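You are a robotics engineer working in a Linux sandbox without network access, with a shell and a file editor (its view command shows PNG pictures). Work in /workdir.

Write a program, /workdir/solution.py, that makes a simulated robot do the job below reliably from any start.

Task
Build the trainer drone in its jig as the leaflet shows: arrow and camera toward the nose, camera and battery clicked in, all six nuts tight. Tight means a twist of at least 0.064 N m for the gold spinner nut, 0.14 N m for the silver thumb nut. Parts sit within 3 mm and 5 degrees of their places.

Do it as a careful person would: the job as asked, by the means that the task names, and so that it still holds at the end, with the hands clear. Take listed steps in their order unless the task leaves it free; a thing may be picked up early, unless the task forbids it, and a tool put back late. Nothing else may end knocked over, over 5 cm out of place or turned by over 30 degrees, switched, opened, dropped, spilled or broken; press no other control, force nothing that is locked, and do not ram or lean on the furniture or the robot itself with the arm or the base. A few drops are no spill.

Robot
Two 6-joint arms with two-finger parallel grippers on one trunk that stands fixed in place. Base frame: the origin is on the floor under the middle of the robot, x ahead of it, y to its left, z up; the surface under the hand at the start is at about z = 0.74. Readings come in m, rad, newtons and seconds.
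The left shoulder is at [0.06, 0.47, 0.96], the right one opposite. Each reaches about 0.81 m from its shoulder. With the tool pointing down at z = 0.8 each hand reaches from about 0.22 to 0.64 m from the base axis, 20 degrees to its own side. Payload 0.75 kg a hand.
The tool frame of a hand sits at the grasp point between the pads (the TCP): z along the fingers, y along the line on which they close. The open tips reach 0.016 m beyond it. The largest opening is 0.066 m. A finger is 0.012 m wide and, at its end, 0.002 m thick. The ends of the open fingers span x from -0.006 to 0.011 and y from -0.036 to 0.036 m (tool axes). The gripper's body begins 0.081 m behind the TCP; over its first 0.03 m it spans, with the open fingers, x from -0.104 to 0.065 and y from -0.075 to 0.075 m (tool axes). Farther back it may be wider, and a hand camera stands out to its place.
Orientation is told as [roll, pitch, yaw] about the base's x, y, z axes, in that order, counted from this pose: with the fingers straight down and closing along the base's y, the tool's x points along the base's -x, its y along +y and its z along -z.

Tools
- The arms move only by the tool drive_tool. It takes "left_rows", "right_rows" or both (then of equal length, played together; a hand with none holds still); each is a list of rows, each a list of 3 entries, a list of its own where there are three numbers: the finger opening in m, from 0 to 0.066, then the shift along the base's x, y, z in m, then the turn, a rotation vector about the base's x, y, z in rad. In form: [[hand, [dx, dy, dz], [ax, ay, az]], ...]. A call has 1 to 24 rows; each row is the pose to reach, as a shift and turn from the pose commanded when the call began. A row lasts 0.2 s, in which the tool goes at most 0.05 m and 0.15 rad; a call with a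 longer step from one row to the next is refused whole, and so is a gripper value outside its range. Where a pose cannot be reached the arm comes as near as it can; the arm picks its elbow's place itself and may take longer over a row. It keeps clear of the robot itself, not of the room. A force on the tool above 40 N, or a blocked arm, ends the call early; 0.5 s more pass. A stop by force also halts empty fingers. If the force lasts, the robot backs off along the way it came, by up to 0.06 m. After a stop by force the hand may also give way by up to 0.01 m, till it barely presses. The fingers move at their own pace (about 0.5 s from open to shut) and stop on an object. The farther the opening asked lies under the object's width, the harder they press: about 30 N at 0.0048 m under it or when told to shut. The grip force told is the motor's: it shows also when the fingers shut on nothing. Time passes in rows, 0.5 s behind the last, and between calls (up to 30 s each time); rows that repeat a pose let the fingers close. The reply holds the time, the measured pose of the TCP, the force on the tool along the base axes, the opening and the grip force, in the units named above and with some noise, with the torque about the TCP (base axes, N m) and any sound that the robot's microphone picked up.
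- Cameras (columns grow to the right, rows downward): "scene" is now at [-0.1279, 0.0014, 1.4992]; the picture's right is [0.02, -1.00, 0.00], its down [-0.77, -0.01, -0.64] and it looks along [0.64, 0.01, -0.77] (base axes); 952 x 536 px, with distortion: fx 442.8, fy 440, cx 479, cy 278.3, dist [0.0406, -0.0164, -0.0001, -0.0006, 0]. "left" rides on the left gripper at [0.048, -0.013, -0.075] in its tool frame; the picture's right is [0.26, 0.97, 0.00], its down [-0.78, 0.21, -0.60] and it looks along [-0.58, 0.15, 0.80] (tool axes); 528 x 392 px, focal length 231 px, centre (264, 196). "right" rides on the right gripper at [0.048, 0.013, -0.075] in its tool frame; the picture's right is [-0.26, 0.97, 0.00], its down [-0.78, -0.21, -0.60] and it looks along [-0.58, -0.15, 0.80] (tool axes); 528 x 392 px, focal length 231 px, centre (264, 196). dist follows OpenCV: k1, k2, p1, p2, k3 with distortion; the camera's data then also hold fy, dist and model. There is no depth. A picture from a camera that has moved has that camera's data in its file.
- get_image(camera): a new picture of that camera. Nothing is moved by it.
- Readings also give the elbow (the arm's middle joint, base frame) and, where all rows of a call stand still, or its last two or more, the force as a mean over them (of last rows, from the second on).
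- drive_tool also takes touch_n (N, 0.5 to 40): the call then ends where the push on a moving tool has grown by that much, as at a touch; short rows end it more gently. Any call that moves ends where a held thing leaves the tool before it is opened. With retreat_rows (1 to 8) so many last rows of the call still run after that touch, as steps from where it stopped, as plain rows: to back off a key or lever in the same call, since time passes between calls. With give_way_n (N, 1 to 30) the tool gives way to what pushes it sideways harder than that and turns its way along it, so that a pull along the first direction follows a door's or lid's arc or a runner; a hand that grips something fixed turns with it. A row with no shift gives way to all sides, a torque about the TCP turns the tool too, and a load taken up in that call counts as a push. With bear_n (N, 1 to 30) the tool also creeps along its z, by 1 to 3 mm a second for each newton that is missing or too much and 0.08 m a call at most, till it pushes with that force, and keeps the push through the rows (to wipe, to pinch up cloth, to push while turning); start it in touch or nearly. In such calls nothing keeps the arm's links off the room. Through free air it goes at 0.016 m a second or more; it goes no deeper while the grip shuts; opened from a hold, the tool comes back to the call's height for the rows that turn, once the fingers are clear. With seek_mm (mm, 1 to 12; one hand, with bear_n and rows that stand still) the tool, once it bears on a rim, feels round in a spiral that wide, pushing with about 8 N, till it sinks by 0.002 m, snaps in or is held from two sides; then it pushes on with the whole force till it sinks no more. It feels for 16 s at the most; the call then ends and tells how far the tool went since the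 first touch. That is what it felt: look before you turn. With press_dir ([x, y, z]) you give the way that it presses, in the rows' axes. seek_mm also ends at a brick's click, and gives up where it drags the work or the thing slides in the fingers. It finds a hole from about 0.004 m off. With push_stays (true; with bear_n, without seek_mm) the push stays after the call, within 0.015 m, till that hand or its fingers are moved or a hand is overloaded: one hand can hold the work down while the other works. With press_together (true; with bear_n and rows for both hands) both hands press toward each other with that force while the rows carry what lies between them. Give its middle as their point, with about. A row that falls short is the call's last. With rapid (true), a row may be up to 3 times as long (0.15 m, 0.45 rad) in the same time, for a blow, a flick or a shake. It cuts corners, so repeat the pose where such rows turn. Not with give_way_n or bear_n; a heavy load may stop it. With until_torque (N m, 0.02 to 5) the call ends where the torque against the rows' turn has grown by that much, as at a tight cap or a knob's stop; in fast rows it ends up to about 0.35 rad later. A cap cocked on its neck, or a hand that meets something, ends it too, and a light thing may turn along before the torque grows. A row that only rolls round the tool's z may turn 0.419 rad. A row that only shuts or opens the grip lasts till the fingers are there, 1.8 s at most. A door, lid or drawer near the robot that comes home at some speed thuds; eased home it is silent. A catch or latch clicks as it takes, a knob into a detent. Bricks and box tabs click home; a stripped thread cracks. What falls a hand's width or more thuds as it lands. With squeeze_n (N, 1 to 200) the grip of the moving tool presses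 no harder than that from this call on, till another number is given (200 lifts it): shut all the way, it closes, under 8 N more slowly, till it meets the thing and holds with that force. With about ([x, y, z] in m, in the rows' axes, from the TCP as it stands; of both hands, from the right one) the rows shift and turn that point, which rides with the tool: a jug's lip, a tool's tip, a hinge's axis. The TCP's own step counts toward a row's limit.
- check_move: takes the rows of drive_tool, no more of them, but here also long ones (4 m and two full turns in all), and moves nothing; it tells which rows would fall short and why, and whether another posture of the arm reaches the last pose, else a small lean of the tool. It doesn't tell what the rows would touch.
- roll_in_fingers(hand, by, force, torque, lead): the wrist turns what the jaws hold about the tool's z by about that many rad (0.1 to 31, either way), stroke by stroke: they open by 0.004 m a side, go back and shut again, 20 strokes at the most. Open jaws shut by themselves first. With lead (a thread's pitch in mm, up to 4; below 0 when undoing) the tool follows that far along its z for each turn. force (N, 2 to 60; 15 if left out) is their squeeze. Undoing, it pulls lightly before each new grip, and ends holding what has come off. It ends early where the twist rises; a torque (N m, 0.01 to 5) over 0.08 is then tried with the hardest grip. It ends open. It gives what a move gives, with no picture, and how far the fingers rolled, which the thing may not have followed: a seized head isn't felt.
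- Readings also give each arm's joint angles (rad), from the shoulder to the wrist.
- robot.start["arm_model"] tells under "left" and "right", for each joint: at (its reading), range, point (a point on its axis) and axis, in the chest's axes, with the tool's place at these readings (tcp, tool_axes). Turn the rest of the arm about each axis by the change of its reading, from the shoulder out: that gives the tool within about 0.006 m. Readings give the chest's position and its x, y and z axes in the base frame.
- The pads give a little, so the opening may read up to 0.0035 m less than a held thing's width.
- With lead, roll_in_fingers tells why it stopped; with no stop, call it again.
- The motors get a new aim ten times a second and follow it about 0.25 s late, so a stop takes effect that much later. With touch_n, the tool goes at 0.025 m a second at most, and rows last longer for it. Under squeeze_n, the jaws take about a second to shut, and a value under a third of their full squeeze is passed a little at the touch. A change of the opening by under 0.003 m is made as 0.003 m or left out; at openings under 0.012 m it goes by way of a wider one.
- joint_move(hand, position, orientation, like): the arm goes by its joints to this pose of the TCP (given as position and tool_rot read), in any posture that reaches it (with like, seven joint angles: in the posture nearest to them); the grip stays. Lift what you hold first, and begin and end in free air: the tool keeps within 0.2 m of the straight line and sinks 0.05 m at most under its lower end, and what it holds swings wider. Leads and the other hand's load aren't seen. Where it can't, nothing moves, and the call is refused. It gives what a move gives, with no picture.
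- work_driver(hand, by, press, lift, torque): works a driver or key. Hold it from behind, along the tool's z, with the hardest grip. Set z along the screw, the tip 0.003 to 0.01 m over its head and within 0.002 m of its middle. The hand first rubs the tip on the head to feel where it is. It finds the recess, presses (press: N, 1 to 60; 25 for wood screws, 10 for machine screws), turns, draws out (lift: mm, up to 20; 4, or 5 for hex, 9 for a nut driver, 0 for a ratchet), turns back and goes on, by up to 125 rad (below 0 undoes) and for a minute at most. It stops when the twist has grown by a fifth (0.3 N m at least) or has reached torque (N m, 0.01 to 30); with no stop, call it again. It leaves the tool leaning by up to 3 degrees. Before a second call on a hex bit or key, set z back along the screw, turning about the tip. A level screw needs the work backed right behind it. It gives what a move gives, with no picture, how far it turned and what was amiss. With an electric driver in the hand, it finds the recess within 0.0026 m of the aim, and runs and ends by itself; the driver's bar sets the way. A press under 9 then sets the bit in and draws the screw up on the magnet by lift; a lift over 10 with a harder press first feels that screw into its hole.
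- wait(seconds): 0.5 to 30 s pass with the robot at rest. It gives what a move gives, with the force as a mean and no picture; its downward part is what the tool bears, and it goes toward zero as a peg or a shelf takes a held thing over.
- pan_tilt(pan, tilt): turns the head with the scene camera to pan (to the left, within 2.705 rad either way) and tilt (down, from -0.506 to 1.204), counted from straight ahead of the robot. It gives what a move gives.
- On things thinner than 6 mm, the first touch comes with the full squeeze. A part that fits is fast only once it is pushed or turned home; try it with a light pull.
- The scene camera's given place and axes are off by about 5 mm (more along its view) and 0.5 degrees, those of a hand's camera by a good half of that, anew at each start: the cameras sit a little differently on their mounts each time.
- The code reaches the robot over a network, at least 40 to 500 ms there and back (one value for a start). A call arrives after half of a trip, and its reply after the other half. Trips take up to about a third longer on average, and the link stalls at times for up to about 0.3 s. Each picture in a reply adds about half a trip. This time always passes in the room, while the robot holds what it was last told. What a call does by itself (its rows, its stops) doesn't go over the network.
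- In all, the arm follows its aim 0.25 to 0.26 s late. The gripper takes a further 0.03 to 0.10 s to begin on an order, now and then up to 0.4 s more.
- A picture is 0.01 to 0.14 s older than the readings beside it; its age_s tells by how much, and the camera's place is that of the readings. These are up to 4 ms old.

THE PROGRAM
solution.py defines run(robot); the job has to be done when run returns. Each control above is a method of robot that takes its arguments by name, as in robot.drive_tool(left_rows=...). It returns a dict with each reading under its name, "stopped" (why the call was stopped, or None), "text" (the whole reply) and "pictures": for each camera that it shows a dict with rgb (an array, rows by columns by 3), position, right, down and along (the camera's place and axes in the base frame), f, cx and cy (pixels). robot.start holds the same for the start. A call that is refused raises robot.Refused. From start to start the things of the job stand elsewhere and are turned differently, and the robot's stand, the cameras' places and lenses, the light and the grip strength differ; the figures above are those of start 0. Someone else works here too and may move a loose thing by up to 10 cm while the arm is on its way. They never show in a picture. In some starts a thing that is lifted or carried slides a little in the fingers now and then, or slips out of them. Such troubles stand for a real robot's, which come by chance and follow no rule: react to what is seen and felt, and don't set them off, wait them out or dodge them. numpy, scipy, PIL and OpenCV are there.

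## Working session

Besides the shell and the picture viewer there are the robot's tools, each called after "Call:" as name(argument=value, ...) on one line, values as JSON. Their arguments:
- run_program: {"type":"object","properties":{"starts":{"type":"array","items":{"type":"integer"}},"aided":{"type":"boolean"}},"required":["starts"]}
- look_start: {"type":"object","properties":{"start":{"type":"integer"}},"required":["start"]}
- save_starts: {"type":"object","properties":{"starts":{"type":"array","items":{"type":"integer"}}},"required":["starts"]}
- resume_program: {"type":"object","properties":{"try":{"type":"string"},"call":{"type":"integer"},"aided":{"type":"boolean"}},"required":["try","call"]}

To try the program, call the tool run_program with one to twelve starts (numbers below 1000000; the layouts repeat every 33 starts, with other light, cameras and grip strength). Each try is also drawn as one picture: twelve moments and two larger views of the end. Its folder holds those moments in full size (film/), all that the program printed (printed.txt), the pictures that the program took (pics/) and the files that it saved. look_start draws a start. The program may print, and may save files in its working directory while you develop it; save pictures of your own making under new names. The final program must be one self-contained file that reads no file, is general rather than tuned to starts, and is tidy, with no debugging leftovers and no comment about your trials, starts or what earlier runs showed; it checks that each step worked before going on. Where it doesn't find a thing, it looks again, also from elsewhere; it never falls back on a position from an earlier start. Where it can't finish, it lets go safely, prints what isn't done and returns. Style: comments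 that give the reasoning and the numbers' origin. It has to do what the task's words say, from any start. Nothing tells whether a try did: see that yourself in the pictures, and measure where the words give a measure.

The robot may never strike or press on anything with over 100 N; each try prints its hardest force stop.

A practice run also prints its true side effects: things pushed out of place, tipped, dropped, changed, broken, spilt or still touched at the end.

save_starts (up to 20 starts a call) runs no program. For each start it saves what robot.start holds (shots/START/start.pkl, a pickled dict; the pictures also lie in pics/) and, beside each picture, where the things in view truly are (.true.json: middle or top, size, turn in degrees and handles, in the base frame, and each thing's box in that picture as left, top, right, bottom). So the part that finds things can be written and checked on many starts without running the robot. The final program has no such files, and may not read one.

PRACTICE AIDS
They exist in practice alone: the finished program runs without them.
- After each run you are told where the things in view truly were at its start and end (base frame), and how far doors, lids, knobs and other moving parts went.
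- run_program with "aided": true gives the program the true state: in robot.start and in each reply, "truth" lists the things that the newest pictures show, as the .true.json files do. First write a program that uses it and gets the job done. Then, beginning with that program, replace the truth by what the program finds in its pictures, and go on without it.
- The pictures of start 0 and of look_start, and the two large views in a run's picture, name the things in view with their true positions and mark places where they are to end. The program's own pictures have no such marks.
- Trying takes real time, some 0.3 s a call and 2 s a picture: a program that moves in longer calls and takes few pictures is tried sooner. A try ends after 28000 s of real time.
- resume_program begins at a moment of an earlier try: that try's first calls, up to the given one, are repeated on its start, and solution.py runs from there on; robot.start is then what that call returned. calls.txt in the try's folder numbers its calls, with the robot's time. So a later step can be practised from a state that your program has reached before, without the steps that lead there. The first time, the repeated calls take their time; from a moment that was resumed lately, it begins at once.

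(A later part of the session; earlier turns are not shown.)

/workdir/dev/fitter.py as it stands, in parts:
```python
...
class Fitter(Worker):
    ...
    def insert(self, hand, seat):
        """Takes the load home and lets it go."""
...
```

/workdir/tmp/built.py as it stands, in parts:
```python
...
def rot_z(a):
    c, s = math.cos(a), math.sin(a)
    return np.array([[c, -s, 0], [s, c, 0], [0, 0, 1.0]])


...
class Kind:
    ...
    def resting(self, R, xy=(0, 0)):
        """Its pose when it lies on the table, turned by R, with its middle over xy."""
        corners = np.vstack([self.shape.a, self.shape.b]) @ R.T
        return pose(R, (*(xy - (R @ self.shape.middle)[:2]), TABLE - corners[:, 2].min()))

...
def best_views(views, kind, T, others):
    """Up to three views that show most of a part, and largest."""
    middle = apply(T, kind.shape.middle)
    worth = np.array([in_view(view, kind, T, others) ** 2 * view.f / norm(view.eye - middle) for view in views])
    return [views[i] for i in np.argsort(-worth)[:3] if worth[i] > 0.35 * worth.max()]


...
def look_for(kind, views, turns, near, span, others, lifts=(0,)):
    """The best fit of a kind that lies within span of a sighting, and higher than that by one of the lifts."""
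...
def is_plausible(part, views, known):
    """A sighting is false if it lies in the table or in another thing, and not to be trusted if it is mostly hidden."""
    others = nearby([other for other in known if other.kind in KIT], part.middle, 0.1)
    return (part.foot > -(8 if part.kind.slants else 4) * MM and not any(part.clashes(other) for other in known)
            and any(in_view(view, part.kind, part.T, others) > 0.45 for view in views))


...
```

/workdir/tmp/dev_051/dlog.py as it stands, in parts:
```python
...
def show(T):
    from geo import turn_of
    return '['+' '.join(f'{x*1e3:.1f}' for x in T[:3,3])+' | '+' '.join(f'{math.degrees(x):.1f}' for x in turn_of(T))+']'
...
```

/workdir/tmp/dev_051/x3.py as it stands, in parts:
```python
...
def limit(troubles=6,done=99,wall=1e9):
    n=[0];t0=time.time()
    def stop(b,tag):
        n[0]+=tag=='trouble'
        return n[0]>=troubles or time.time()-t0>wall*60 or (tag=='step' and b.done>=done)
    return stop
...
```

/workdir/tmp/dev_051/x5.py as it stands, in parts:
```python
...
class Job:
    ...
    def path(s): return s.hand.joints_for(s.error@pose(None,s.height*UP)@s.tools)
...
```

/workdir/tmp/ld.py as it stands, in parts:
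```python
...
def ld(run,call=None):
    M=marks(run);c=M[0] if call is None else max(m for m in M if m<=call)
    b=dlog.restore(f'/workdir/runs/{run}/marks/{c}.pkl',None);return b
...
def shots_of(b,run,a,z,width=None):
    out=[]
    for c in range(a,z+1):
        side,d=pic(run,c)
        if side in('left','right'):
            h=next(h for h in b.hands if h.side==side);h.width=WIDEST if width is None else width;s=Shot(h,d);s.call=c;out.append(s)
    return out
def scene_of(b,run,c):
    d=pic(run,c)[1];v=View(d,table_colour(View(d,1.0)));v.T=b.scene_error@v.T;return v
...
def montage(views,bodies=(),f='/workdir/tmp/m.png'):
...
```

```bash
cd /workdir/dev; ls /workdir/tmp | head -0; cat > /workdir/tmp/stub.py <<'EOF'
import sys; sys.path.insert(0, '/workdir/dev')
import x3
def run(robot): x3.run(robot, stop=x3.limit(30, 99, 85))
EOF
cp /workdir/tmp/stub.py /workdir/solution.py; cat x3.py; cat plan.py
```

```text
from build import *
import build
import dlog,traceback,contextlib,time,os
np.set_printoptions(precision=4,suppress=True,linewidth=200)
def limit(troubles=6,done=99,wall=1e9):
    n=[0];t0=time.time()
    def stop(b,tag):
        n[0]+=tag=='trouble'
        return n[0]>=troubles or time.time()-t0>wall*60 or (tag=='step' and b.done>=done)
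    return stop
def run(robot,resume=None,stop=None,then=None,**patch):
    t0=time.time();dlog.S.on=True;dlog.S.stop=stop;robot=dlog.Proxy(robot)
    with contextlib.redirect_stdout(open('out.txt','w')):
        try:
            if resume:
                b=dlog.restore('/workdir/runs/'+resume,robot)
                for k in('last_seen','penalty'): b.__dict__.setdefault(k,{})
                for h in b.hands:
                    for k,v in dict(best_match=0.,doubt=2.,held_width=None,expected=None).items(): h.__dict__.setdefault(k,v)
                b.__dict__.update(patch);b.__dict__.setdefault('last_carried',None);b.__dict__.setdefault('phantoms',[])
                for h in b.hands: h.__dict__.setdefault('clicked',False)
                b.last_seen={k:v if np.ndim(v)==2 else pose(None,v) for k,v in b.last_seen.items()}
                for i,p in enumerate(b.built):
                    p.spins=p.kind in PROPS
                    if p.step is None: p.step=i
            else:
                b=Builder(robot);b.persist(b.set_up);b.persist(b.survey,b.has_all)
                log('missing',[k.name for k in KIT if b.missing(k)])
            then(b) if then else b.build(getattr(b,'done',0))
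            b.withdraw();log('FINISHED',b.undone())
        except dlog.Done: pass
        except Exception: print(traceback.format_exc())
        import resource;log('END rss',resource.getrusage(0).ru_maxrss//1024,'cpu',time.process_time(),'clock',dlog.S.clock,'wall',time.time()-t0)
from bench import *
#--
HOVER = 0.05
# The jig is screwed to the bench this far behind its front edge. Before that edge stands the robot's own deck.
BENCH_FRONT = 0.243
OWN_DECK = Shape([box(0, 195, -800, 800, 700, 840, BLACK)]), np.eye(4)


def skin(low, high, spacing):
    """Points all over the sides and the first end of a four-sided loft."""
    low, high = np.array(low, float), np.array(high, float)
    u, v, w = (np.linspace(0, 1, int(length / spacing) + 2) for length in (
        norm(high[1] - high[0]), norm(high[3] - high[0]), norm(high[0] - low[0])))
    u, v, w = (x.reshape(-1, 1) for x in np.meshgrid(u, v, w))
    c = low[:, None] * (1 - w) + high[:, None] * w
    points = (c[0] * (1 - u) + c[1] * u) * (1 - v) + (c[3] * (1 - u) + c[2] * u) * v
    return points[((u % 1 == 0) | (v % 1 == 0) | (w == 0)).ravel()] * MM


def hand_points():
    """Points on the hand in the tool's frame, and with which finger each moves (1, -1, or 0 for none).

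    The blocks are the rail, the unused camera, the wrist and the hand's camera, each grown by 3 mm.
    """
    rings = [[(x0, y0, z), (x1, y0, z), (x1, y1, z), (x0, y1, z)] for z, x0, x1, y0, y1 in FINGER_SECTIONS]
    finger = np.vstack([skin(a, b, spacing) for a, b, spacing in zip(rings, rings[1:], (4.5, 7, 9, 10))])
    blocks = np.vstack([skin(*([(x0, -y, z), (x1, -y, z), (x1, y, z), (x0, y, z)] for z in (z0, z1)), spacing)
                        for x0, x1, y, z0, z1, spacing in ((-40, 28, 78, -72, -108, 9), (-107, -52, 24, -78, -133, 9),
                                                           (-38, 38, 33, -108, -200, 20), (34, 62, 26, -61, -89, 9))])
    sides = np.r_[np.ones(len(finger)), -np.ones(len(finger)), np.zeros(len(blocks))]
    return np.vstack([finger, finger * (1, -1, 1), blocks]).astype(np.float32), sides.astype(np.float32)


HAND, FINGER_SIDE = hand_points()
CORNERS = np.unique((HAND @ np.array([(x, y, z) for x in (-2, -1, -0.3, 0.3, 1, 2) for y in (-0.3, 0.3) for z in (1,)]).T).argmax(0))


def hand_at(tools, openings, some=slice(None)):
    """The hand's points for a stack of tool poses."""
    tools = np.asarray(tools, np.float32)
    spread = np.multiply.outer(np.broadcast_to(openings, len(tools)) / 2, FINGER_SIDE[some]).astype(np.float32)
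    return HAND[some] @ tools[:, :3, :3].transpose(0, 2, 1) + tools[:, None, :3, 3] + spread[..., None] * tools[:, None, :3, 1]


class Room:
    """A map of how high things stand on the bench, in cells of 1 mm. Hands come and go from above."""

    CORNER, CELLS = np.array([0.1, -0.8]), np.array([950, 1600])

    def __init__(self, bodies):
        self.maps = {0: np.full(self.CELLS, TABLE, np.float32)}
        for shape, T in bodies + [OWN_DECK]:
            for (low, high, _, _), normals, offsets in zip(shape.solids, shape.normals, shape.offsets):
                corners = apply(T, np.vstack([low, high]))
                cells = np.rint((corners[:, :2] - self.CORNER) / MM).astype(np.int32)
                (i0, j0), (i1, j1) = np.clip([cells.min(0), cells.max(0) + 1], 0, self.CELLS)
                if i0 == i1 or j0 == j1:
                    continue
                inside = np.zeros((i1 - i0, j1 - j0), np.uint8)
                cv2.fillConvexPoly(inside, cv2.convexHull((cells - (i0, j0))[:, ::-1].astype(np.int32)), 1)
                x, y = np.ogrid[i0:i1, j0:j1]
                x, y, top = x * MM + self.CORNER[0] - T[0, 3], y * MM + self.CORNER[1] - T[1, 3], corners[:, 2].max()
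                for n, offset in zip(normals @ T[:3, :3].T, offsets):
                    if n[2] > 0.2:
                        top = np.minimum(top, T[2, 3] + (offset - n[0] * x - n[1] * y) / n[2])
                patch = self.maps[0][i0:i1, j0:j1]
                np.maximum(patch, top * inside, out=patch)

    def headroom(self, points, margin):
        """The least height of each set of points above all that lies within margin (mm) of them."""
        if margin not in self.maps:
            self.maps[margin] = cv2.dilate(self.maps[0], cv2.getStructuringElement(cv2.MORPH_ELLIPSE, (2 * margin + 1,) * 2))
        i, j = (np.clip((points[..., k] - np.float32(self.CORNER[k] - MM / 2)) * np.float32(1 / MM), 0, self.CELLS[k] - 1)
                .astype(np.int32) for k in (0, 1))
        return (points[..., 2] - self.maps[margin][i, j]).min(-1)


def tip_drop(lean):
    """How far the fingertips' lowest corners lie under the pads' point when the tool leans."""
    return (3 * math.cos(lean) + 5 * abs(math.sin(lean))) * MM


def square_grips(kind):
    """The tool's poses in a part's frame, turned round each hold's closing axis as far as the part leaves room."""
    rows = []
    for centre, axis, width, cost in kind.holds:
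        ahead = -UP if abs(axis[2]) < 0.5 else np.array([0, 1.0, 0])
        for angle in np.radians(np.arange(-180, 180, 6)):
            z = rot(axis * angle) @ ahead
            R = np.column_stack([np.cross(axis, z), axis, z])
            if any((lie @ z)[2] < -0.45 for lie in kind.rests + kind.falls if abs(lie[2] @ axis) < 0.5) or z[2] < -0.45:
                rows.append((pose(R, centre - R @ PAD), centre, width, cost))
    T, _, width, _ = (np.array(column) for column in zip(*rows))
    free = np.ones(len(T), bool)
    for first in range(0, len(T), 100):
        points = hand_at(T[first:first + 100], width[first:first + 100] + 6 * MM)
        for ball, normals, offsets in zip(kind.shape.balls, kind.shape.normals, kind.shape.offsets):
            grip, point = np.nonzero(((points - ball[:3].astype(np.float32)) ** 2).sum(-1) < (ball[3] + MM) ** 2)
            free[first + grip[(points[grip, point] @ normals.T - offsets).max(1) < 0.3 * MM]] = False
    return [row for row, ok in zip(rows, free) if ok]


def hub_grips(kind):
    """A propeller's blades leave no room for a fingertip's whole width, and a sloping blade twists out of a grip.

    So the tool leans, and the low corners of its tips pinch the hub: one on the low side of a blade's root, the
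    other in the gap opposite. They stand 3.5 mm over the hub's foot, where the first lies on the blade.
    """
    s, rows = 1 if kind is BLUE_PROP else -1, []
    for blade in (0, 120, 240):
        for aside, cost in ((13, 0.3), (21, 0.0), (28, 0.3)):
            toward = s * rot_z(math.radians(blade - s * aside))[:, 1]
            for lean in np.radians(np.arange(12, 47, 4)):
                z, edge = -toward * math.sin(lean) - UP * math.cos(lean), toward * math.cos(lean) - UP * math.sin(lean)
                for x in (edge, -edge):
                    R = np.column_stack([x, np.cross(z, x), z])
                    pad = (3.5 * UP - 5.3 * edge - 3 * z) * MM
                    rows.append((pose(R, pad - R @ PAD), 5 * MM * UP, 12.6 * MM, cost + 3 * max(0, 0.35 - lean, lean - 0.62)))
    return rows


def blade_grips(kind, middle, low):
    """Where the hub is shut in, a blade is pinched edge to edge, far out where it slopes least, to move it clear.

    middle: how far aside the blade's middle lies there, and low: how high the fingertips are to end (mm).
    """
    s, rows = 1 if kind is BLUE_PROP else -1, []
    for blade in np.radians((0, 120, 240)):
        for lean in np.radians(np.arange(0, 45, 4)):
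            for facing in (0, math.pi):
                R = rot_z(blade) @ rot_x(0.1 * s) @ rot_y(-lean) @ DOWN @ rot_z(facing)
                pad = rot_z(blade) @ (46, s * middle, low) * MM + tip_drop(lean) * UP
                rows.append((pose(R, pad - R @ PAD), rot_z(blade) @ (46, s * middle, low + 2) * MM, 16.5 * MM, ROUGH + 1))
    return rows


def propeller_grips(kind):
    """Upside down, the blades' roots lie much as before, but their ends 2 mm lower and swept the other way."""
    flipped = [(FLIPPED @ T, apply(FLIPPED, centre), *rest) for T, centre, *rest in hub_grips(kind) + blade_grips(kind, -1, 0.7)]
    return hub_grips(kind) + blade_grips(kind, 1, 2.5) + flipped


class Grips:
    """All ways to hold a kind: the tool's pose in the part's frame, the point between the pads, the width, a cost."""

    def __init__(self, kind):
        rows = propeller_grips(kind) if kind in PROPS else square_grips(kind)
        self.T, self.centre, self.width, self.cost = (np.array(column) for column in zip(*rows))

    def like(self, grip):
        """Which grips are much the same as one of them."""
        return (norm(self.centre - self.centre[grip]) < 5 * MM) & (norm(self.T[:, :3, 1:3] - self.T[grip, :3, 1:3]).max(1) < 0.25)


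GRIPS = {}


def grips_of(kind):
    if kind not in GRIPS:
        GRIPS[kind] = Grips(kind)
    return GRIPS[kind]


def strain(hand, tools):
    """A cost for how near each pose takes the arm to its limits; infinite beyond them."""
    q = hand.joints_for(tools)
    slack = np.minimum(q - LOWEST, HIGHEST - q) / (0.2, 0.08, 0.35, 0.3, 0.3, 0.15)
    return np.where(reachable(q), (np.maximum(0, 1 - slack) ** 2).sum(-1), np.inf)


def ease(hand, kind, T, exact=False):
    """The cost of each grip on a part at pose T, the things round it aside.

    Where the place has to be exact, it also counts how flat the camera looks at it, and whether the camera shows
    the points that have to fit.
    """
    grips = grips_of(kind)
    tools = T @ grips.T
    cost = np.full(len(tools), np.inf)
    k = np.flatnonzero((tools[:, 2, 2] < -0.5) & (abs(tools[:, 2, 1]) < 0.6) & ((grips.cost < ROUGH) | (not exact)))
    k = k[hand_at(tools[k], grips.width[k], CORNERS)[..., 2].min(1, initial=9) > TABLE - 0.5 * MM]
    tools = tools[k]
    above = tools + np.outer(np.r_[UP, 0], [0, 0, 0, max(HOVER, exact * (kind.entry + 0.015))])
    flat = 1 - unit(tools[:, :3, :3] @ (hand.mount[:3, 3] - PAD))[:, 2]
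    cost[k] = (grips.cost[k] / 2 + (2.0 if exact else 1.3) * np.maximum(strain(hand, tools), strain(hand, above))
               + 1.5 * (1 + tools[:, 2, 2]) + (1.5 if exact else 0.5) * flat)
    if exact:
        seen = ((kind.marks - grips.T[k, None, :3, 3]) @ grips.T[k, :3, :3] - hand.mount[:3, 3]) @ hand.mount[:3, :3]
        u, v = (seen[..., axis] / np.maximum(seen[..., 2], MM) * 231 for axis in (0, 1))
        # The shut fingers fill the picture from 35 px above its middle down, but for the gap between them.
        hidden = (abs(u) > 250) | (v < -185) | ((v > -35 + 0.3 * abs(u)) & (abs(u) > 20))
        cost[k] += 1.2 * hidden.mean(1)
    return cost


def crowding(room, tools, width):
    """A cost for how near the hand, its fingers open by 4 mm a side or shut, comes to things; infinite if it touches."""
    cost = np.zeros(len(tools))
    for first in range(0, len(tools), 100):
        k = slice(first, first + 100)
        points = np.hstack([hand_at(tools[k], width[k] + 8 * MM), hand_at(tools[k], width[k], slice(0, 2 * (FINGER_SIDE > 0).sum(), 2))])
        cost[k] = sum(price * (room.headroom(points, margin) < -0.5 * MM) for margin, price in ((3, 1.0), (6, 0.4), (10, 0.15)))
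        cost[k][room.headroom(points, 1) < -0.5 * MM] = np.inf
    return cost


def cheapest(kind, cost, places, batch=60, most=900):
    """The grip that costs least once the crowding at some places, each a room and the part's pose in it, is added."""
    grips, best, pick = grips_of(kind), np.inf, None
    order = np.argsort(cost)[:most]
    order = order[np.isfinite(cost[order])]
    for first in range(0, len(order), batch):
        k = order[first:first + batch]
        total = cost[k]
        for room, T in places:
            k, total = k[total < best], total[total < best]
            total = total + crowding(room, T @ grips.T[k], grips.width[k])
        if len(k) and total.min() < best:
            best, pick = total.min(), k[total.argmin()]
    return best, pick


class Move:
    """One carry: a hand takes a part with a grip to a pose. There it is fitted (final), left to topple, or set down."""

    def __init__(self, cost=np.inf, hand=None, grip=None, goal=None, final=False, topples=False):
        self.cost, self.hand, self.grip, self.goal, self.final, self.topples = cost, hand, grip, goal, final, topples


def direct(hands, part, seats, room, penalty):
    """The best way to take a part straight to one of its seats."""
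    moves = []
    for hand in hands:
        take = ease(hand, part.kind, part.T) + penalty
        for seat in seats:
            cost, grip = cheapest(part.kind, take + ease(hand, part.kind, seat, True), [(room, part.T), (room, seat)])
            moves.append(Move(cost, hand, grip, seat, final=True))
    return min(moves, key=lambda move: move.cost)


def resting_places(kind, room, jig, turns):
    """Free spots of the bench, spread out and as near as may be to where both hands reach, each with a cost."""
    spots = np.stack(np.meshgrid(np.arange(0.26, 0.62, 0.01), np.arange(-0.45, 0.451, 0.01)), -1).reshape(-1, 2)
    far = np.max([norm(spots - shoulder[:2]) for shoulder in SHOULDER.values()], 0)
    # What slips out of the fingers near the bench's edge may end on the floor.
    risk = 1.5 * np.maximum(0, 1 - (spots[:, 0] - jig[0, 3] + BENCH_FRONT) / 0.13) ** 2
    outline = np.vstack([kind.shape.a[::len(kind.shape.a) // 40 + 1], kind.shape.core])
    places = []
    for R in turns:
        lying = np.array([kind.resting(rot_z(yaw) @ R) for yaw in np.radians(np.arange(0, 360, 30 if kind.fold < 2 else 15))])
        free, roomy = np.zeros((2, len(spots), len(lying)), bool)
        for k, T in enumerate(lying):
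            points = (apply(T, outline) * (1, 1, 0) + np.pad(spots, ((0, 0), (0, 1)), constant_values=TABLE)[:, None])
            feet = apply(T, kind.shape.a)
            front = spots[:, 0] + feet[feet[:, 2] < TABLE + 0.5 * MM, 0].min()
            free[:, k] = (room.headroom(points, 6) > -0.5 * MM) & (front > jig[0, 3] - BENCH_FRONT + 0.025)
            roomy[:, k] = room.headroom(points, 20) > -0.5 * MM
        worth = np.where(free.any(1), 0.3 * free.mean(1) + 0.2 * (free & roomy).mean(1) - 3 * far - risk, -np.inf)
        # Ten spots, or more of them where each allows only a few turns of the part.
        enough = len(places) + 100
        for count in range(30):
            i = worth.argmax()
            if np.isinf(worth[i]) or count >= 10 and len(places) > enough:
                break
            places += [(shifted(T, (*spots[i], 0)), risk[i] + 0.3 * ~ok) for T, ok in zip(lying[free[i]], roomy[i][free[i]])]
            worth[norm(spots - spots[i]) < 0.055] = -np.inf
    return places


# A stop on the way costs time and adds a chance of dropping the part.
STOP = 1.5


def by_relay(hands, part, seats, room, later, jig, penalty):
    """The best first carry of a way that sets the part down, where the later room is free, and takes it up anew.

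    The way may have up to three stops: to turn a part over, or to change hands. The crowding at a stop is slow to work
    out, so that is done only once the stop is on what then seems the best way.
    """
    kind, grips = part.kind, grips_of(part.kind)

    def costs(room, T, exact=False):
        """A table by hand and grip."""
        cost = np.array([ease(hand, kind, T, exact) for hand in hands], np.float32)
        k = np.flatnonzero(np.isfinite(cost).any(0))
        cost[:, k] += crowding(room, T @ grips.T[k], grips.width[k]) if room else 0
        return cost

    take, give = costs(room, part.T) + penalty, np.min([costs(room, seat, True) for seat in seats], 0)
    fallen = all((part.T[2, :3] * R[2]).sum() < 0.7 for R in kind.rests) and kind.fold
    places = resting_places(kind, later, jig, kind.rests + kind.falls * bool(fallen))
    here, tight = np.array([costs(None, T) for T, _ in places]), np.array([cost for _, cost in places])
    worked_out = set()
    while places:
        # finishes[n] is what it costs to finish from each grip with n more stops at the most.
        finishes, onwards = [give], []
        for _ in range(3):
            onwards.append((here + finishes[-1]).min((1, 2)) + tight)
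            finishes.append(np.minimum(give, (here + (onwards[-1] + STOP)[:, None, None]).min(0)))
        totals = (here + take).min((1, 2)) + onwards[2]
        way = [totals.argmin()]
        if np.isinf(totals[way[0]]):
            break
        for n in (2, 1):
            hand, grip = np.unravel_index((here[way[-1]] + finishes[n]).argmin(), give.shape)
            if finishes[n][hand, grip] < give[hand, grip]:
                way.append((here[:, hand, grip] + onwards[n - 1]).argmin())
        if worked_out.issuperset(way):
            hand, grip = np.unravel_index((here[way[0]] + take).argmin(), give.shape)
            return Move(totals[way[0]], hands[hand], grip, places[way[0]][0])
        for k in set(way) - worked_out:
            here[k] = costs(later, places[k][0])
        worked_out.update(way)
    return Move()


def backed_off(tool):
    """The tool drawn back level by 70 mm, which takes the fingers from under a toppling part."""
    return shifted(tool, -0.07 * unit(tool[:3, 2] * (1, 1, 0)))


def by_toppling(hands, part, room, later, jig, penalty):
    """The best way to turn over a part that is too thin to be stood on its edge and taken up anew.

    It is held with the tool nearly level, so that it leans toward its right side, and let go.
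    The more it leans, and the nearer its lowest corner is to the table, the surer it is to end right side up.
    """
    kind, grips, moves = part.kind, grips_of(part.kind), [Move()]
    spots = {tuple(apply(T, kind.shape.middle)[:2].round(3)): cost for T, cost in resting_places(kind, later, jig, kind.rests)}
    ways = [(pose(rot_z(heading), (*spot, TABLE)), cost) for spot, cost in spots.items() for heading in np.radians(range(0, 360, 15))]
    for hand, lean in itertools.product(hands, np.radians((70, 78, 86, -70, -78, -86))):
        tool = pose(tool_turn(0, lean))
        held = tool @ np.linalg.inv(grips.T)
        lowest = (kind.shape.a @ held[:, 2, :3].T + held[:, 2, 3]).min(0)
        # In a posture so unlike those of its calibration, the hand keeps 15 mm off the table.
        height = -np.minimum(lowest, hand_at([tool], WIDEST)[0, :, 2].min() - 0.015)
        fall = 4 * np.maximum(0, 0.6 - held[:, 2, 2]) + 40 * (height + lowest)
        cost, grip = cheapest(kind, ease(hand, kind, part.T) + penalty + fall, [(room, part.T)])
        if grip is None or not ways:
            continue
        tools = np.array([T for T, _ in ways]) @ shifted(tool, height[grip] * UP)
        backs = np.array([backed_off(T) for T in tools])
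        costs = (cost + np.array([risk for _, risk in ways])
                 + np.max([strain(hand, pose(None, lift * UP) @ T) for T in (tools, backs) for lift in (0, 2 * HOVER)], 0))
        k = np.flatnonzero(np.isfinite(costs))
        drawn = [tools[k] + share * (backs - tools)[k] for share in (0, 0.25, 0.5, 0.75, 1)]
        # The wrist's joint is as low as the hand, and 45 mm thick round its middle.
        free = np.min([np.minimum(room.headroom(hand_at(T, WIDEST), 10),
                                  room.headroom((T[:, :3, 3] - WRIST * T[:, :3, 2])[:, None], 50) - 0.045) for T in drawn], 0)
        costs[k] += np.where(free > 5 * MM, 1.5 * (free < 0.012), np.inf)
        moves.append(Move(costs.min(), hand, grip, tools[costs.argmin()] @ inv(grips.T[grip]), topples=True))
    return min(moves, key=lambda move: move.cost)


def next_move(hands, part, seats, room, jig, penalty):
    straight = direct(hands, part, seats, room, penalty)
    if straight.cost < 3.0:
        return straight
    stop = by_relay(hands, part, seats, room, room, jig, penalty)
    return straight if straight.cost < stop.cost + STOP else stop


def seats_in(jig):
    """The leaflet's steps in their order, each a kind and where it goes. The jig's x runs to the tail."""
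    def at(x, y, z, degrees=0):
        return jig @ pose(rot_z(math.radians(degrees)), np.array([x, y, z]) * MM)

    arms, clamp = DECK + PLATE, DECK + PLATE + BAR
    tray, prop = clamp + TUBE, arms + MOTOR
    motors = {d: MOTOR_X * rot_z(math.radians(d))[:2, 0] for d in (45, -45, 135, -135)}
    return ([(BOTTOM, at(0, 0, DECK))]
            + [(GREY_ARM if abs(d) < 90 else RED_ARM, at(0, 0, arms, d)) for d in motors]
            + [(CLAMP_PLATE, at(0, 0, clamp)), (CAMERA, at(SOCKET_X, 0, arms)), (BOARD, at(0, 0, clamp + 2)), (TRAY, at(0, 0, tray))]
            + [(THUMB_NUT, at(x, 0, tray + PLATE)) for x in (STUD_X, -STUD_X)] + [(BATTERY, at(0, 0, tray + PLATE))]
            + [(BLUE_PROP if d in (45, -135) else WHITE_PROP, at(*xy, prop)) for d, xy in motors.items()]
            + [(SPINNER, at(*xy, prop + HUB)) for xy in motors.values()])


def alike(kind, seat):
    """All poses in which a part does as well as in a seat. A propeller or a nut may be turned anyhow."""
    count = kind.fold if kind.fold in (1, 2) else 24
    return [seat @ pose(rot_z(2 * math.pi * k / count)) for k in range(count)]
```

```bash
cd /workdir/dev; cat hand.py; cat /workdir/tmp/ld.py; cat dlog.py
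```

```text
from find import *
#--
# The point of the pads that is set on a hold: 3 mm up from the fingertips, in the middle of their width.
PAD = np.array([3.0, 0, 13.0]) * MM


class Trouble(Exception):
    """Something did not go as it should; the step is to be looked at afresh."""


class Stopped(Trouble):
    """The robot ended a move early: by force, by torque, or because the load left the fingers."""


class Missing(Trouble):
    """A search of the whole bench has not turned up a part."""


def reachable(q):
    return np.all((q > LOWEST) & (q < HIGHEST), -1)


def heard(reply, *sounds):
    return any(sound in line for line in reply.get('text', '').splitlines() if line.startswith('heard') for sound in sounds)


def between(A, B, share):
    return pose(rot(share * turn_of(B[:3, :3] @ A[:3, :3].T)) @ A[:3, :3], A[:3, 3] + share * (B[:3, 3] - A[:3, 3]))


def gap(A, B):
    """How far apart two poses are: in m, and in rad."""
    return norm(A[:3, 3] - B[:3, 3]), norm(turn_of(A[:3, :3] @ B[:3, :3].T))


class Hand:
    """One arm, steered by where its tool truly is: the joints' readings plus their calibrated offsets."""

    def __init__(self, robot, side):
        self.robot, self.side, self.clicked = robot, side, False
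        self.calibrate(np.zeros(15))
        self.take(robot.start)
        self.opening = WIDEST
        self.lose_aim()
        self.told_mount = self.mount = inv(self.reading) @ camera_pose(robot.start['pictures'][side])
        self.white = self.load = self.expected = self.held_width = self.best_match = None

    def calibrate(self, errors):
        """errors: the joints' offsets, a shift of the shoulder, and a shift and a turn of the tool on its wrist."""
        self.errors, self.offsets = errors, errors[:6]
        self.base, self.tip = pose(None, errors[6:9]), pose(rot(errors[12:]), errors[9:12])

    def tool_at(self, q):
        return self.base @ forward(self.side, q) @ self.tip

    def joints_for(self, T):
        return inverse(self.side, inv(self.base) @ T @ inv(self.tip))

    def take(self, reply):
        side = self.side
        turn = Rotation.from_euler('xyz', reply[side + '_tool_rot']).as_matrix()
        self.reading = pose(turn @ DOWN, reply[side + '_position'])
        self.width, self.reply = reply[side + '_width'], reply
        self.clicked = self.clicked or heard(reply, 'snap', 'click')

    @property
    def q(self):
        return inverse(self.side, self.reading) + self.offsets

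    @property
    def T(self):
        return self.tool_at(self.q)

    def lag(self, q, way):
        """How far each joint comes to rest from its aim, after moving up (way 1), down (-1) or not at all (0).

        Sag and friction were measured in free air; the shoulder's both grow with the reach.
        """
        reach = norm(forward(self.side, q)[:2, 3] - SHOULDER[self.side][:2])
        sag = np.array([0, 7 + 40 * reach, 5, -1, 0.5, 0]) / 1000
        friction = np.array([2.5, 11 + 18 * reach, 5, 2, 4.5, 2.2]) / 1000
        return sag - way * friction

    def send(self, steps, **options):
        """Plays a list of steps, each an aim for the joints or an opening."""
        todo, last = [], self.aim
        for step in steps:
            T = last
            if np.isscalar(step):
                self.opening = float(np.clip(step, 0, WIDEST))
            else:
                T = forward(self.side, np.clip(step - self.offsets, *STOPS))
            shift, turn = gap(T, last)
            # A row may take 0.05 m and 0.15 rad.
            count = int(max(shift / 0.049, turn / 0.148)) + 1
            todo += [(self.opening, between(last, T, (k + 1) / count)) for k in range(count)]
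            last = T
        for first in range(0, len(todo), 24):
            chunk = todo[first:first + 24]
            rows = [[opening, (T[:3, 3] - self.aim[:3, 3]).tolist(), turn_of(T[:3, :3] @ self.aim[:3, :3].T).tolist()]
                    for opening, T in chunk]
            self.take(self.robot.drive_tool(**{self.side + '_rows': rows}, **options))
            self.opening, self.aim = chunk[-1]
            if self.reply['stopped']:
                self.lose_aim()
                raise Stopped(f'the {self.side} hand was stopped: {self.reply["stopped"]}')

    def lose_aim(self):
        """At the start and after a stop, the pose last commanded is known only to lie within the joints' slack."""
        self.aim, self.doubt = forward(self.side, self.idle(self.q) - self.offsets), 20.0

    def learn_aim(self, q):
        """Corrects the belief in the commanded pose by where a free move to q has ended.

        doubt is the belief's variance in units of a move's own scatter, which is about 1 mm.
        """
        meant = forward(self.side, q - self.offsets)
        self.doubt = max(self.doubt + 0.05, gap(meant, self.reading)[0] / (2 * MM) - 1.5)
        gain = self.doubt / (self.doubt + 1)
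        near = between(meant, self.reading, gain)
        self.aim = pose(near[:3, :3] @ meant[:3, :3].T @ self.aim[:3, :3], self.aim[:3, 3] + near[:3, 3] - meant[:3, 3])
        self.doubt *= 1 - gain

    def jump(self, q):
        """A joint move, which works from any posture and sets the commanded pose outright."""
        aim = self.idle(q) - self.offsets
        T = forward(self.side, aim)
        self.take(self.robot.joint_move(hand=self.side, position=T[:3, 3].tolist(), like=np.insert(aim, 2, 0).tolist(),
                                        orientation=Rotation.from_matrix(T[:3, :3] @ DOWN).as_euler('xyz').tolist()))
        self.aim, self.doubt = T, 2.0

    def leads(self, path):
        """Aims that take the joints along a path, each leading by the joint's lag. The first takes up the slack."""
        moves, way, aims = np.ptp(path, axis=0) > 0.0008, np.zeros(6), []
        for q, step in zip(path, np.gradient(path, axis=0)):
            way = np.where(moves & (abs(step) > 1e-5), np.sign(step), way)
            aims.append(q - self.lag(q, way if aims else 0.8 * way))
        return aims

    def idle(self, q):
        """The aim that leaves the joints at q in the middle of their slack."""
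        return q - self.lag(q, np.zeros(6))

    def follow(self, path, free=True):
        """Takes the joints along a path and waits two rows for them to arrive. free: it is to end touching nothing."""
        aims = self.leads(np.vstack([self.q, path]))
        self.send([*aims, aims[-1], aims[-1]])
        if free:
            self.learn_aim(path[-1])

    def line(self, goal, speed=0.1, start=None):
        """Joint angles along the straight way to a pose, row by row, slowing toward the end."""
        start = self.T if start is None else start
        shift, turn = gap(goal, start)
        rows = int(1.5 * max(shift, 0.2 * turn) / (0.2 * speed)) + 1
        shares = np.sin(np.arange(1, rows + 1) / rows * math.pi / 2)
        return self.joints_for(np.array([between(start, goal, s) for s in shares]))

    def go(self, goal, speed=0.1, free=True):
        self.follow(self.line(goal, speed), free)

    def swing(self, q, start=None):
        """Joint angles along the way to q that turns all joints evenly."""
        start = self.q if start is None else start
        rows = int(np.max(abs(q - start) / (0.06, 0.06, 0.09, 0.12, 0.12, 0.125))) + 2
        return start + (q - start) * (np.arange(1, rows + 1) / rows)[:, None]

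    def settle(self, goal):
        """Nudges the pads, twice at the most, to within a millimetre of a goal. Returns how far off they still are."""
        for _ in range(2):
            miss = apply(self.T, PAD) - apply(goal, PAD)
            log('  settle', miss * 1e3)  #D
            if max(norm(miss[:2]), abs(miss[2])) < MM:
                break
            self.go(goal, 0.03)
        return norm(apply(self.T, PAD) - apply(goal, PAD))

    def bear(self, newtons, **seek):
        """Presses straight down with a force for some three seconds, or while feeling round for a hole."""
        # Sinking into a hole and clicking home are told as stops, and the joints' friction can pass for 40 N.
        with contextlib.suppress(Stopped):
            self.send([self.opening] * (2 if seek else 12), bear_n=newtons, press_dir=[0, 0, -1], **seek)
        log('bear', newtons, self.T[:3, 3] * 1e3, np.array(self.reply[self.side + '_wrist_force']))  #D
        self.lose_aim()

    def grips(self, width):
        """Whether the shut fingers have a thing of about that width between them. The pads give by up to 3.5 mm."""
        return min(width - 3.7 * MM, 0.7 * width) < self.width < width + 6 * MM

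    def look(self):
        reply = self.robot.get_image(camera=self.side)
        self.clicked = self.clicked or heard(reply, 'snap', 'click')
        return Shot(self, reply['pictures'][self.side])

    def viewpoint(self, target, distance, R, uv=(264, 80)):
        """The tool's pose, turned by R, from which its camera shows a point at a pixel and a distance."""
        ray = unit(np.array([(uv[0] - 264) / 231, (uv[1] - 196) / 231, 1]))
        return pose(R, target - R @ apply(self.mount, ray * distance))


def table_colour(view):
    """The bare table fills most of the bench in any picture; the brighter half of it is out of the shadows."""
    grid = np.stack([*np.meshgrid(np.arange(0.28, 0.72, 0.01), np.arange(-0.5, 0.5, 0.01)), np.full((100, 44), TABLE)], -1)
    uv = view.pixels(grid)
    colours = view.colours(uv)[view.shows(uv)]
    light = colours.mean(1)
    return np.median(colours[light >= np.median(light)], 0) if len(light) > 100 else None


class Shot(View):
    """A hand camera's picture, with the fingers in it marked as covered."""

    def __init__(self, hand, picture):
        super().__init__(picture, 1.0)
        self.hand, self.width = hand, hand.width
        self.joints = inverse(hand.side, self.T @ inv(hand.told_mount))
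        self.fingers = Shape(finger_solids(hand.width))
        self.place()
        self.table = table_colour(self)
        if hand.white is not None:
            self.white = hand.white

    def place(self):
        """Works out the camera's pose by the hand's present calibration."""
        self.tool = self.hand.tool_at(self.joints + self.hand.offsets)
        self.T = self.tool @ self.hand.mount
        self.covered = cv2.dilate(self.mask([(self.fingers, self.tool)]), np.ones((5, 5), np.uint8))

    def bare(self, T=None):
        """The same picture with nothing marked as covered, for things that lie in front of the fingers."""
        view = copy.copy(self)
        view.covered, view.T = np.zeros_like(self.covered), self.T if T is None else T
        return view
import sys,glob;sys.path.insert(0,'/workdir/dev')
from build import *
import dlog
np.set_printoptions(precision=3,suppress=True,linewidth=200)
def marks(run): return sorted(int(f.split('/')[-1][:-4]) for f in glob.glob(f'/workdir/runs/{run}/marks/*'))
def ld(run,call=None):
    M=marks(run);c=M[0] if call is None else max(m for m in M if m<=call)
    b=dlog.restore(f'/workdir/runs/{run}/marks/{c}.pkl',None);return b
import json,os
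from PIL import Image
def pic(run,call):
    f=[f for f in glob.glob(f'/workdir/runs/{run}/pics/{call:03d}_*.png')]
    if not f: return None,None
    d=json.load(open(f[0][:-3]+'json'));d={k:np.array(v) if isinstance(v,list) else v for k,v in d.items()};d['rgb']=np.array(Image.open(f[0]).convert('RGB'));return f[0].split('_')[-1][:-4],d
def shots_of(b,run,a,z,width=None):
    out=[]
    for c in range(a,z+1):
        side,d=pic(run,c)
        if side in('left','right'):
            h=next(h for h in b.hands if h.side==side);h.width=WIDEST if width is None else width;s=Shot(h,d);s.call=c;out.append(s)
    return out
def scene_of(b,run,c):
    d=pic(run,c)[1];v=View(d,table_colour(View(d,1.0)));v.T=b.scene_error@v.T;return v
import pickle
def noted(b,run,pattern,width=WIDEST):
    out=[]
    for f in sorted(glob.glob(f'/workdir/runs/{run}/notes/{pattern}')):
        v=pickle.load(open(f,'rb'))[0]
        s=View({'rgb':v['rgb'],'f':v['f'],'cx':v['centre'][0]+.5,'cy':v['centre'][1]+.5},v['white'],v['T']);s.centre=v['centre']
        h=min(b.hands,key=lambda h:strain(h,(v['T']@inv(h.mount))[None])[0]+norm(v['T'][:3,3]-SHOULDER[h.side]))
        s.covered=cv2.dilate(s.mask([(Shape(finger_solids(width)),v['T']@inv(h.mount))]),np.ones((5,5),np.uint8));out.append(s)
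    return out
def montage(views,bodies=(),f='/workdir/tmp/m.png'):
    ims=[]
    for v in views:
        im=np.ascontiguousarray(v.rgb).copy()
        for shape,T in bodies:
            for a,c in zip(v.pixels(apply(T,shape.a)),v.pixels(apply(T,shape.b))): cv2.line(im,tuple(a.round().astype(int)),tuple(c.round().astype(int)),(255,0,255),1)
        ims.append(im)
    Image.fromarray(np.hstack(ims)).save(f)
"""development only: logging, overlay pictures, checkpoints"""
import numpy as np,pickle,sys,time,math
class S: t0=time.time();calls=0;n=0;on=False;truth={};clock=0;pics=True;stop=None
def show(T):
    from geo import turn_of
    return '['+' '.join(f'{x*1e3:.1f}' for x in T[:3,3])+' | '+' '.join(f'{math.degrees(x):.1f}' for x in turn_of(T))+']'
def log(*a):
    if S.on: print(f'{S.calls:4d}',*[f'{x:.2f}' if isinstance(x,float) else np.round(x,3) if isinstance(x,np.ndarray) else x for x in a],flush=True)
def note(tag,view,bodies,others=[]):
    if not(S.on and S.pics): return
    S.n+=1;import copy
    v=dict(rgb=view.rgb,white=view.white,T=view.T,f=view.f,centre=view.centre,size=view.size)
    import os;os.makedirs('notes',exist_ok=True)
    from parts import KIT,JIG,RACK,PEG_BOARD,LEAFLET
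    names={id(k.shape):k.name for k in list(KIT)+[JIG,RACK,PEG_BOARD,LEAFLET]}
    enc=lambda L:[(names.get(id(s)) or s.solids,T) for s,T in L]
    pickle.dump((v,enc(bodies),enc(others)),open(f'notes/{S.calls:04d}_{S.n:04d}_{tag.replace(" ","-")}.pkl','wb'))
class P(pickle.Pickler):
    def persistent_id(s,o):
        if type(o).__name__=='Kind': return ('kind',o.name)
        if type(o).__name__=='Proxy': return ('robot',0)
class U(pickle.Unpickler):
    def persistent_load(s,p):
        from parts import KIT,JIG,RACK,PEG_BOARD,LEAFLET
        return s.robot if p[0]=='robot' else {k.name:k for k in list(KIT)+[JIG,RACK,PEG_BOARD,LEAFLET]}[p[1]]
class Done(BaseException): pass
def mark(b,tag):
    if not S.on: return
    import os;os.makedirs('marks',exist_ok=True)
    P(open(f'marks/{S.calls}.pkl','wb')).dump(b);log('MARK',tag,f'clock {S.clock:.0f} cpu {time.process_time():.0f} wall {time.time()-S.t0:.0f} step {getattr(b,"done",-1)}')
    if S.stop and S.stop(b,tag): raise Done
def restore(path,robot):
    u=U(open(path,'rb'));u.robot=robot;S.calls=int(path.split('/')[-1][:-4]);return u.load()
class Proxy:
    def __init__(s,r): s.r=r;s.start=r.start;s.Refused=r.Refused;s.f=open('replies.txt','w')
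    def __getattr__(s,name):
        def call(**k):
            S.calls+=1
            try: o=getattr(s.r,name)(**k)
            except s.r.Refused as e: log('REFUSED',name,e);raise
            S.clock=o.get('clock',S.clock)
            if o.get('truth'):
                S.truth=o['truth']
                with open('truth.txt','a') as f: f.write(f'{S.calls} '+'; '.join(f"{t['name']} {t.get('centre')} z{t.get('foot_top_z')} y{t.get('yaw')} t{t.get('tilt')}" for t in S.truth)+'\n')
            if name!='get_image': s.f.write(f'--- {S.calls} {name} { {a:b for a,b in k.items() if "rows" not in a} }\n{o["text"]}\n');s.f.flush()
            if o.get('stopped'): log('STOP',name,o['stopped'])
            for l in o['text'].split('\n'):
                if 'heard' in l: log('SOUND',l)
            return o
        return call
def truth(name,seat,near=.06):
    t=sorted([t for t in S.truth if name in t['name']],key=lambda t:math.dist(t['centre'][:2],seat[:2,3]))
    return t and math.dist(t[0]['centre'][:2],seat[:2,3])<near and (t[0]['centre'][:2],t[0]['foot_top_z'][0],t[0]['yaw'],t[0]['tilt']) or ''
```

```bash
cd /workdir/tmp; cat t121.py; grep -n "survey\|search\|sighted\|TROUBLE" ../runs/051_start152/out.txt | head -20 | cut -c1-200; cat ../dev/view.py | sed -n 95,190p
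```

```text
import sys;sys.path.insert(0,'/workdir/tmp')
from ld import *
run='051_start152';b=ld(run,292)
F=sorted(glob.glob(f'/workdir/runs/{run}/pics/*.png'));print(len(F),[f.split('/')[-1] for f in F[:60:6]])
sc=[int(f.split('/')[-1].split('_')[0]) for f in F if 'scene' in f];print(sc)
T=GREY_ARM.resting(rot_z(math.radians(57)),(0.655,-0.589))
i=sc.index([c for c in sc if c>25][0])
shots=shots_of(b,run,sc[i-1]+1,sc[i]);scene=scene_of(b,run,sc[i]);print(len(shots))
V=[scene]+shots
for v in V:
    s=in_view(v,GREY_ARM,T,[])
    if s>0: print(getattr(v,'call','scene'),round(s,2),fit([v],GREY_ARM.shape,T,[],[.02,.02,.001,.002,.002,.2],(12,8,4,2),150)[1:],[ (round(g[0],2),apply(g[1],GREY_ARM.shape.middle).round(2)) for g in Finder(v).guesses(GREY_ARM,np.eye(3),(0.52,0),(0.32,0.72),6)])
W=[v for v in shots if in_view(v,GREY_ARM,T,[])>0][:3]
montage(W,[(GREY_ARM.shape,T)])
1: 107 survey 30 missing ['grey motor arm']
2: 172 survey 30 missing ['grey motor arm']
3: 237 survey 30 missing ['grey motor arm']
64: 361 sighted []
65: 361 survey 30 missing ['grey motor arm']
69: 431 sighted [(array([ 0.6  , -0.076,  0.751]), True)]
70: 431 sighted []
71: 431 survey 30 missing ['grey motor arm']
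72: 498 sighted []
73: 498 survey 30 missing ['grey motor arm']
74: 498 search grey motor arm 1 -> 1 []
75: 498 TROUBLE the grey motor arm is nowhere to be seen 
77: 565 sighted []
78: 565 survey 30 missing ['grey motor arm']
79: 630 sighted []
80: 630 survey 30 missing ['grey motor arm']
83: 700 sighted [(array([ 0.585, -0.072,  0.762]), True)]
84: 700 sighted []
85: 700 survey 30 missing ['grey motor arm']
86: 700 search grey motor arm 1 -> 1 []


class Outline:
    """Points along the edges of a shape that a view should show, and the image edges found across them."""

    def __init__(self, view, shape, T, others, most):
        eye = apply(inv(T), view.eye)
        front1, front2 = (((eye - shape.a) * n).sum(1) > 0 for n in (shape.n1, shape.n2))
        edge = np.flatnonzero((front1 != front2) | (front1 & shape.sharp))
        a, b = (view.pixels(apply(T, p[edge])) for p in (shape.a, shape.b))
        length = np.minimum(norm(b - a), 600.0) * np.all((np.maximum(a, b) > 0) & (np.minimum(a, b) < view.size), 1)
        ends = np.cumsum(length)
        step = max(1.5, ends[-1] / (3 * most))
        at = np.arange(step / 2, ends[-1], step)
        k = np.searchsorted(ends, at)
        edge, share = edge[k], 1 - (ends[k] - at) / length[k]
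        points = shape.a[edge] + (shape.b - shape.a)[edge] * share[:, None]
        across = unit((b - a)[k] @ [[0, -1], [1, 0]])
        uv = view.pixels(apply(T, points))
        keep = np.flatnonzero(view.shows(uv))
        sides = np.vstack([uv[keep] + s * across[keep] for s in (-0.3, 0.3)])
        _, body, solid, paint = (x.reshape(2, -1) for x in view.cast([(shape, T)] + others, sides))
        own = (body == 0) & (solid == shape.owner[edge[keep]])
        keep, paint = keep[own.any(0)], paint[:, own.any(0)]
        self.view, self.paints, self.step = view, paint, step
        self.edge, self.share = edge[keep], share[keep]
        self.points, self.uv, self.across = points[keep], uv[keep], across[keep]
        # A stripe of paint under 1.5 px wide blurs into its neighbours, and its edges count for little.
        wider = view.cast([(shape, T)] + others, np.vstack([self.uv + s * self.across for s in (-1.5, 1.5)]))[3]
        self.weight = CONTRAST[paint[0], paint[1]] * np.where((wider.reshape(2, -1) == paint).all(0), 1, 0.3)

    def search(self, reach):
        """Keeps, for each point, the few image edges within reach whose two sides suit its paints best."""
        offsets = np.arange(-2 * reach - 4, 2 * reach + 5) / 2
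        line = self.uv[:, None] + offsets[:, None] * self.across[:, None]
        along = (self.across @ [[0, -1], [1, 0]])[:, None]
        profile = sum(self.view.colours(line + s * along) for s in (-1, 0, 1)) / 3
        slope = norm(profile[:, 5:-1] + profile[:, 4:-2] - profile[:, 2:-4] - profile[:, 1:-5]) / 2
        before, here, after = slope[:, :-2], slope[:, 1:-1], slope[:, 2:]
        peak = (here > before) & (here >= after) & self.view.shows(line[:, 4:-4], 1)
        where = offsets[4:-4] + 0.25 * (after - before) / np.maximum(2 * here - before - after, 1e-6)
        behind, ahead = profile[:, 1:-7], profile[:, 7:-1]
        strength = (here / (0.15 + (behind + ahead).mean(2) / 2)) ** 2
        worth = peak * strength / (strength + 0.15 ** 2)
        worth *= suits(behind, self.paints[0][:, None]) * suits(ahead, self.paints[1][:, None])
        best = np.argsort(-worth, 1)[:, :4]
        self.worth, self.found = np.take_along_axis(worth, best, 1), np.take_along_axis(where, best, 1)
        self.found[self.worth == 0] = 0

    def pull(self, points, spread):
        """The mean gap from each projected point to the image edges near it, and the trust in it (0 to 1)."""
        gaps = self.found - ((self.view.pixels(points) - self.uv) * self.across).sum(1)[:, None]
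        w = self.worth * np.exp(-0.5 * (gaps / spread) ** 2)
        total = w.sum(1)
        return (w * gaps).sum(1) / (total + 1e-9), total / (total + 0.15)

    def jacobian(self, points, centre):
        """How far the points move across their edges (px) for a shift and a turn about a centre."""
        c = (points - self.view.eye) @ self.view.T[:3, :3]
        g = np.column_stack([self.across, -(self.across * c[:, :2]).sum(1) / c[:, 2]]) * self.view.f / c[:, 2:]
        g = g @ self.view.T[:3, :3].T
        return np.hstack([g, np.cross(points - centre, g)])


def fit(views, shape, T, others, sd, reaches=(6, 3, 2), most=300, prior=None, pivot=None):
    """Moves a shape from pose T onto the image edges.

    sd (shifts, then turns about the pivot, in the world's axes) is how far it may lie from the prior pose.
    Returns the pose, the share of its outline that was found, and that outline's length in px.
    """
    prior, pivot = T if prior is None else prior, shape.middle if pivot is None else pivot
    stiffness = np.diag(1 / np.square(sd))
    match = length = 0.0
    for reach in reaches:
        outlines = [o for o in (Outline(v, shape, T, others, most) for v in views) if len(o.uv) > 5]
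        if not outlines:
            return T, 0.0, 0.0
        for o in outlines:
            o.search(reach)
        for spread in np.geomspace(0.6 * reach, max(0.6, 0.2 * reach), 5):
            centre = apply(T, pivot)
            away = np.r_[centre - apply(prior, pivot), turn_of(T[:3, :3] @ prior[:3, :3].T)]
            H, g, match, length = stiffness.copy(), -stiffness @ away, 0.0, 0.0
            for o in outlines:
                points = apply(T, o.points)
                gap, trust = o.pull(points, spread)
                J = o.jacobian(points, centre)
                # Neighbouring points share their errors: some 6 px of edge count as one measurement.
                w = trust * o.weight * min(1.0, o.step / 6) / (0.7 * spread) ** 2
                H += J.T @ (J * w[:, None])
                g += J.T @ (gap * w)
                match += trust @ o.weight * o.step
                length += o.weight.sum() * o.step
            d = np.linalg.solve(H, g)
            T = shifted(turned(T, rot(d[3:]), centre), d[:3])
    return T, match / max(length, 1e-6), length
```

```bash
cd /workdir/tmp; cat > t122.py <<'EOF'
import sys;sys.path.insert(0,'/workdir/tmp')
from ld import *
run='051_start152';b=ld(run,292)
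T=GREY_ARM.resting(rot_z(math.radians(57)),(0.655,-0.589))
shots=shots_of(b,run,70,130);scene=scene_of(b,run,130);print(len(shots))
V=best_views(shots,GREY_ARM,T,[]);print([v.call for v in V])
for v in V:
    T1,m,l=fit([v],GREY_ARM.shape,T,[],[.02,.02,.001,.002,.002,.2],(12,8,4,2),150);print(v.call,m,l,dlog.show(inv(T)@T1))
    T1,m,l=fit([v],GREY_ARM.shape,T1,[],[.005,.005,.005,.03,.03,.05],(6,3,2),150);print('  free',m,l,dlog.show(inv(T)@T1))
p=look_for(GREY_ARM,shots,GREY_ARM.rests,T,0.015,[],(0,));print(p.match,dlog.show(inv(T)@p.T),is_plausible(p,shots,b.things))
print([round(fit([v],GREY_ARM.shape,p.T,[],[.0015]*3+[.02]*3,(3,2),150)[1],2) for v in V])
print([round(fit([v],GREY_ARM.shape,p.T,[],[.003]*3+[.03]*3,(6,3,2),150)[1],2) for v in V])
montage(V,[(GREY_ARM.shape,p.T)])
EOF
python t122.py
```

```text
25
[104, 102, 100]
104 0.40082134242434303 952.1065079207385 [-3.4 3.9 1.2 | -0.0 0.0 -2.9]
  free 0.4390037220795073 931.7716819417817 [-2.8 1.1 -5.1 | -0.4 1.1 -3.7]
102 0.7193942518755578 734.0149114856281 [-10.5 1.5 -1.6 | -0.0 -0.0 -0.3]
  free 0.7266835326621686 693.5490822255501 [-10.5 1.4 -2.2 | -1.3 -0.1 -0.6]
100 0.4449187172222206 361.32047645591507 [-8.7 16.7 0.1 | 0.0 -0.0 -8.4]
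  free 0.6396093984015674 358.63859763570844 [-10.8 9.7 -0.7 | -2.2 0.1 -3.7]
0.6770747561305098 [-10.8 1.3 -1.9 | -1.1 1.1 -1.2] False
[np.float64(0.68), np.float64(0.7), np.float64(0.62)]
[np.float64(0.67), np.float64(0.72), np.float64(0.63)]
```

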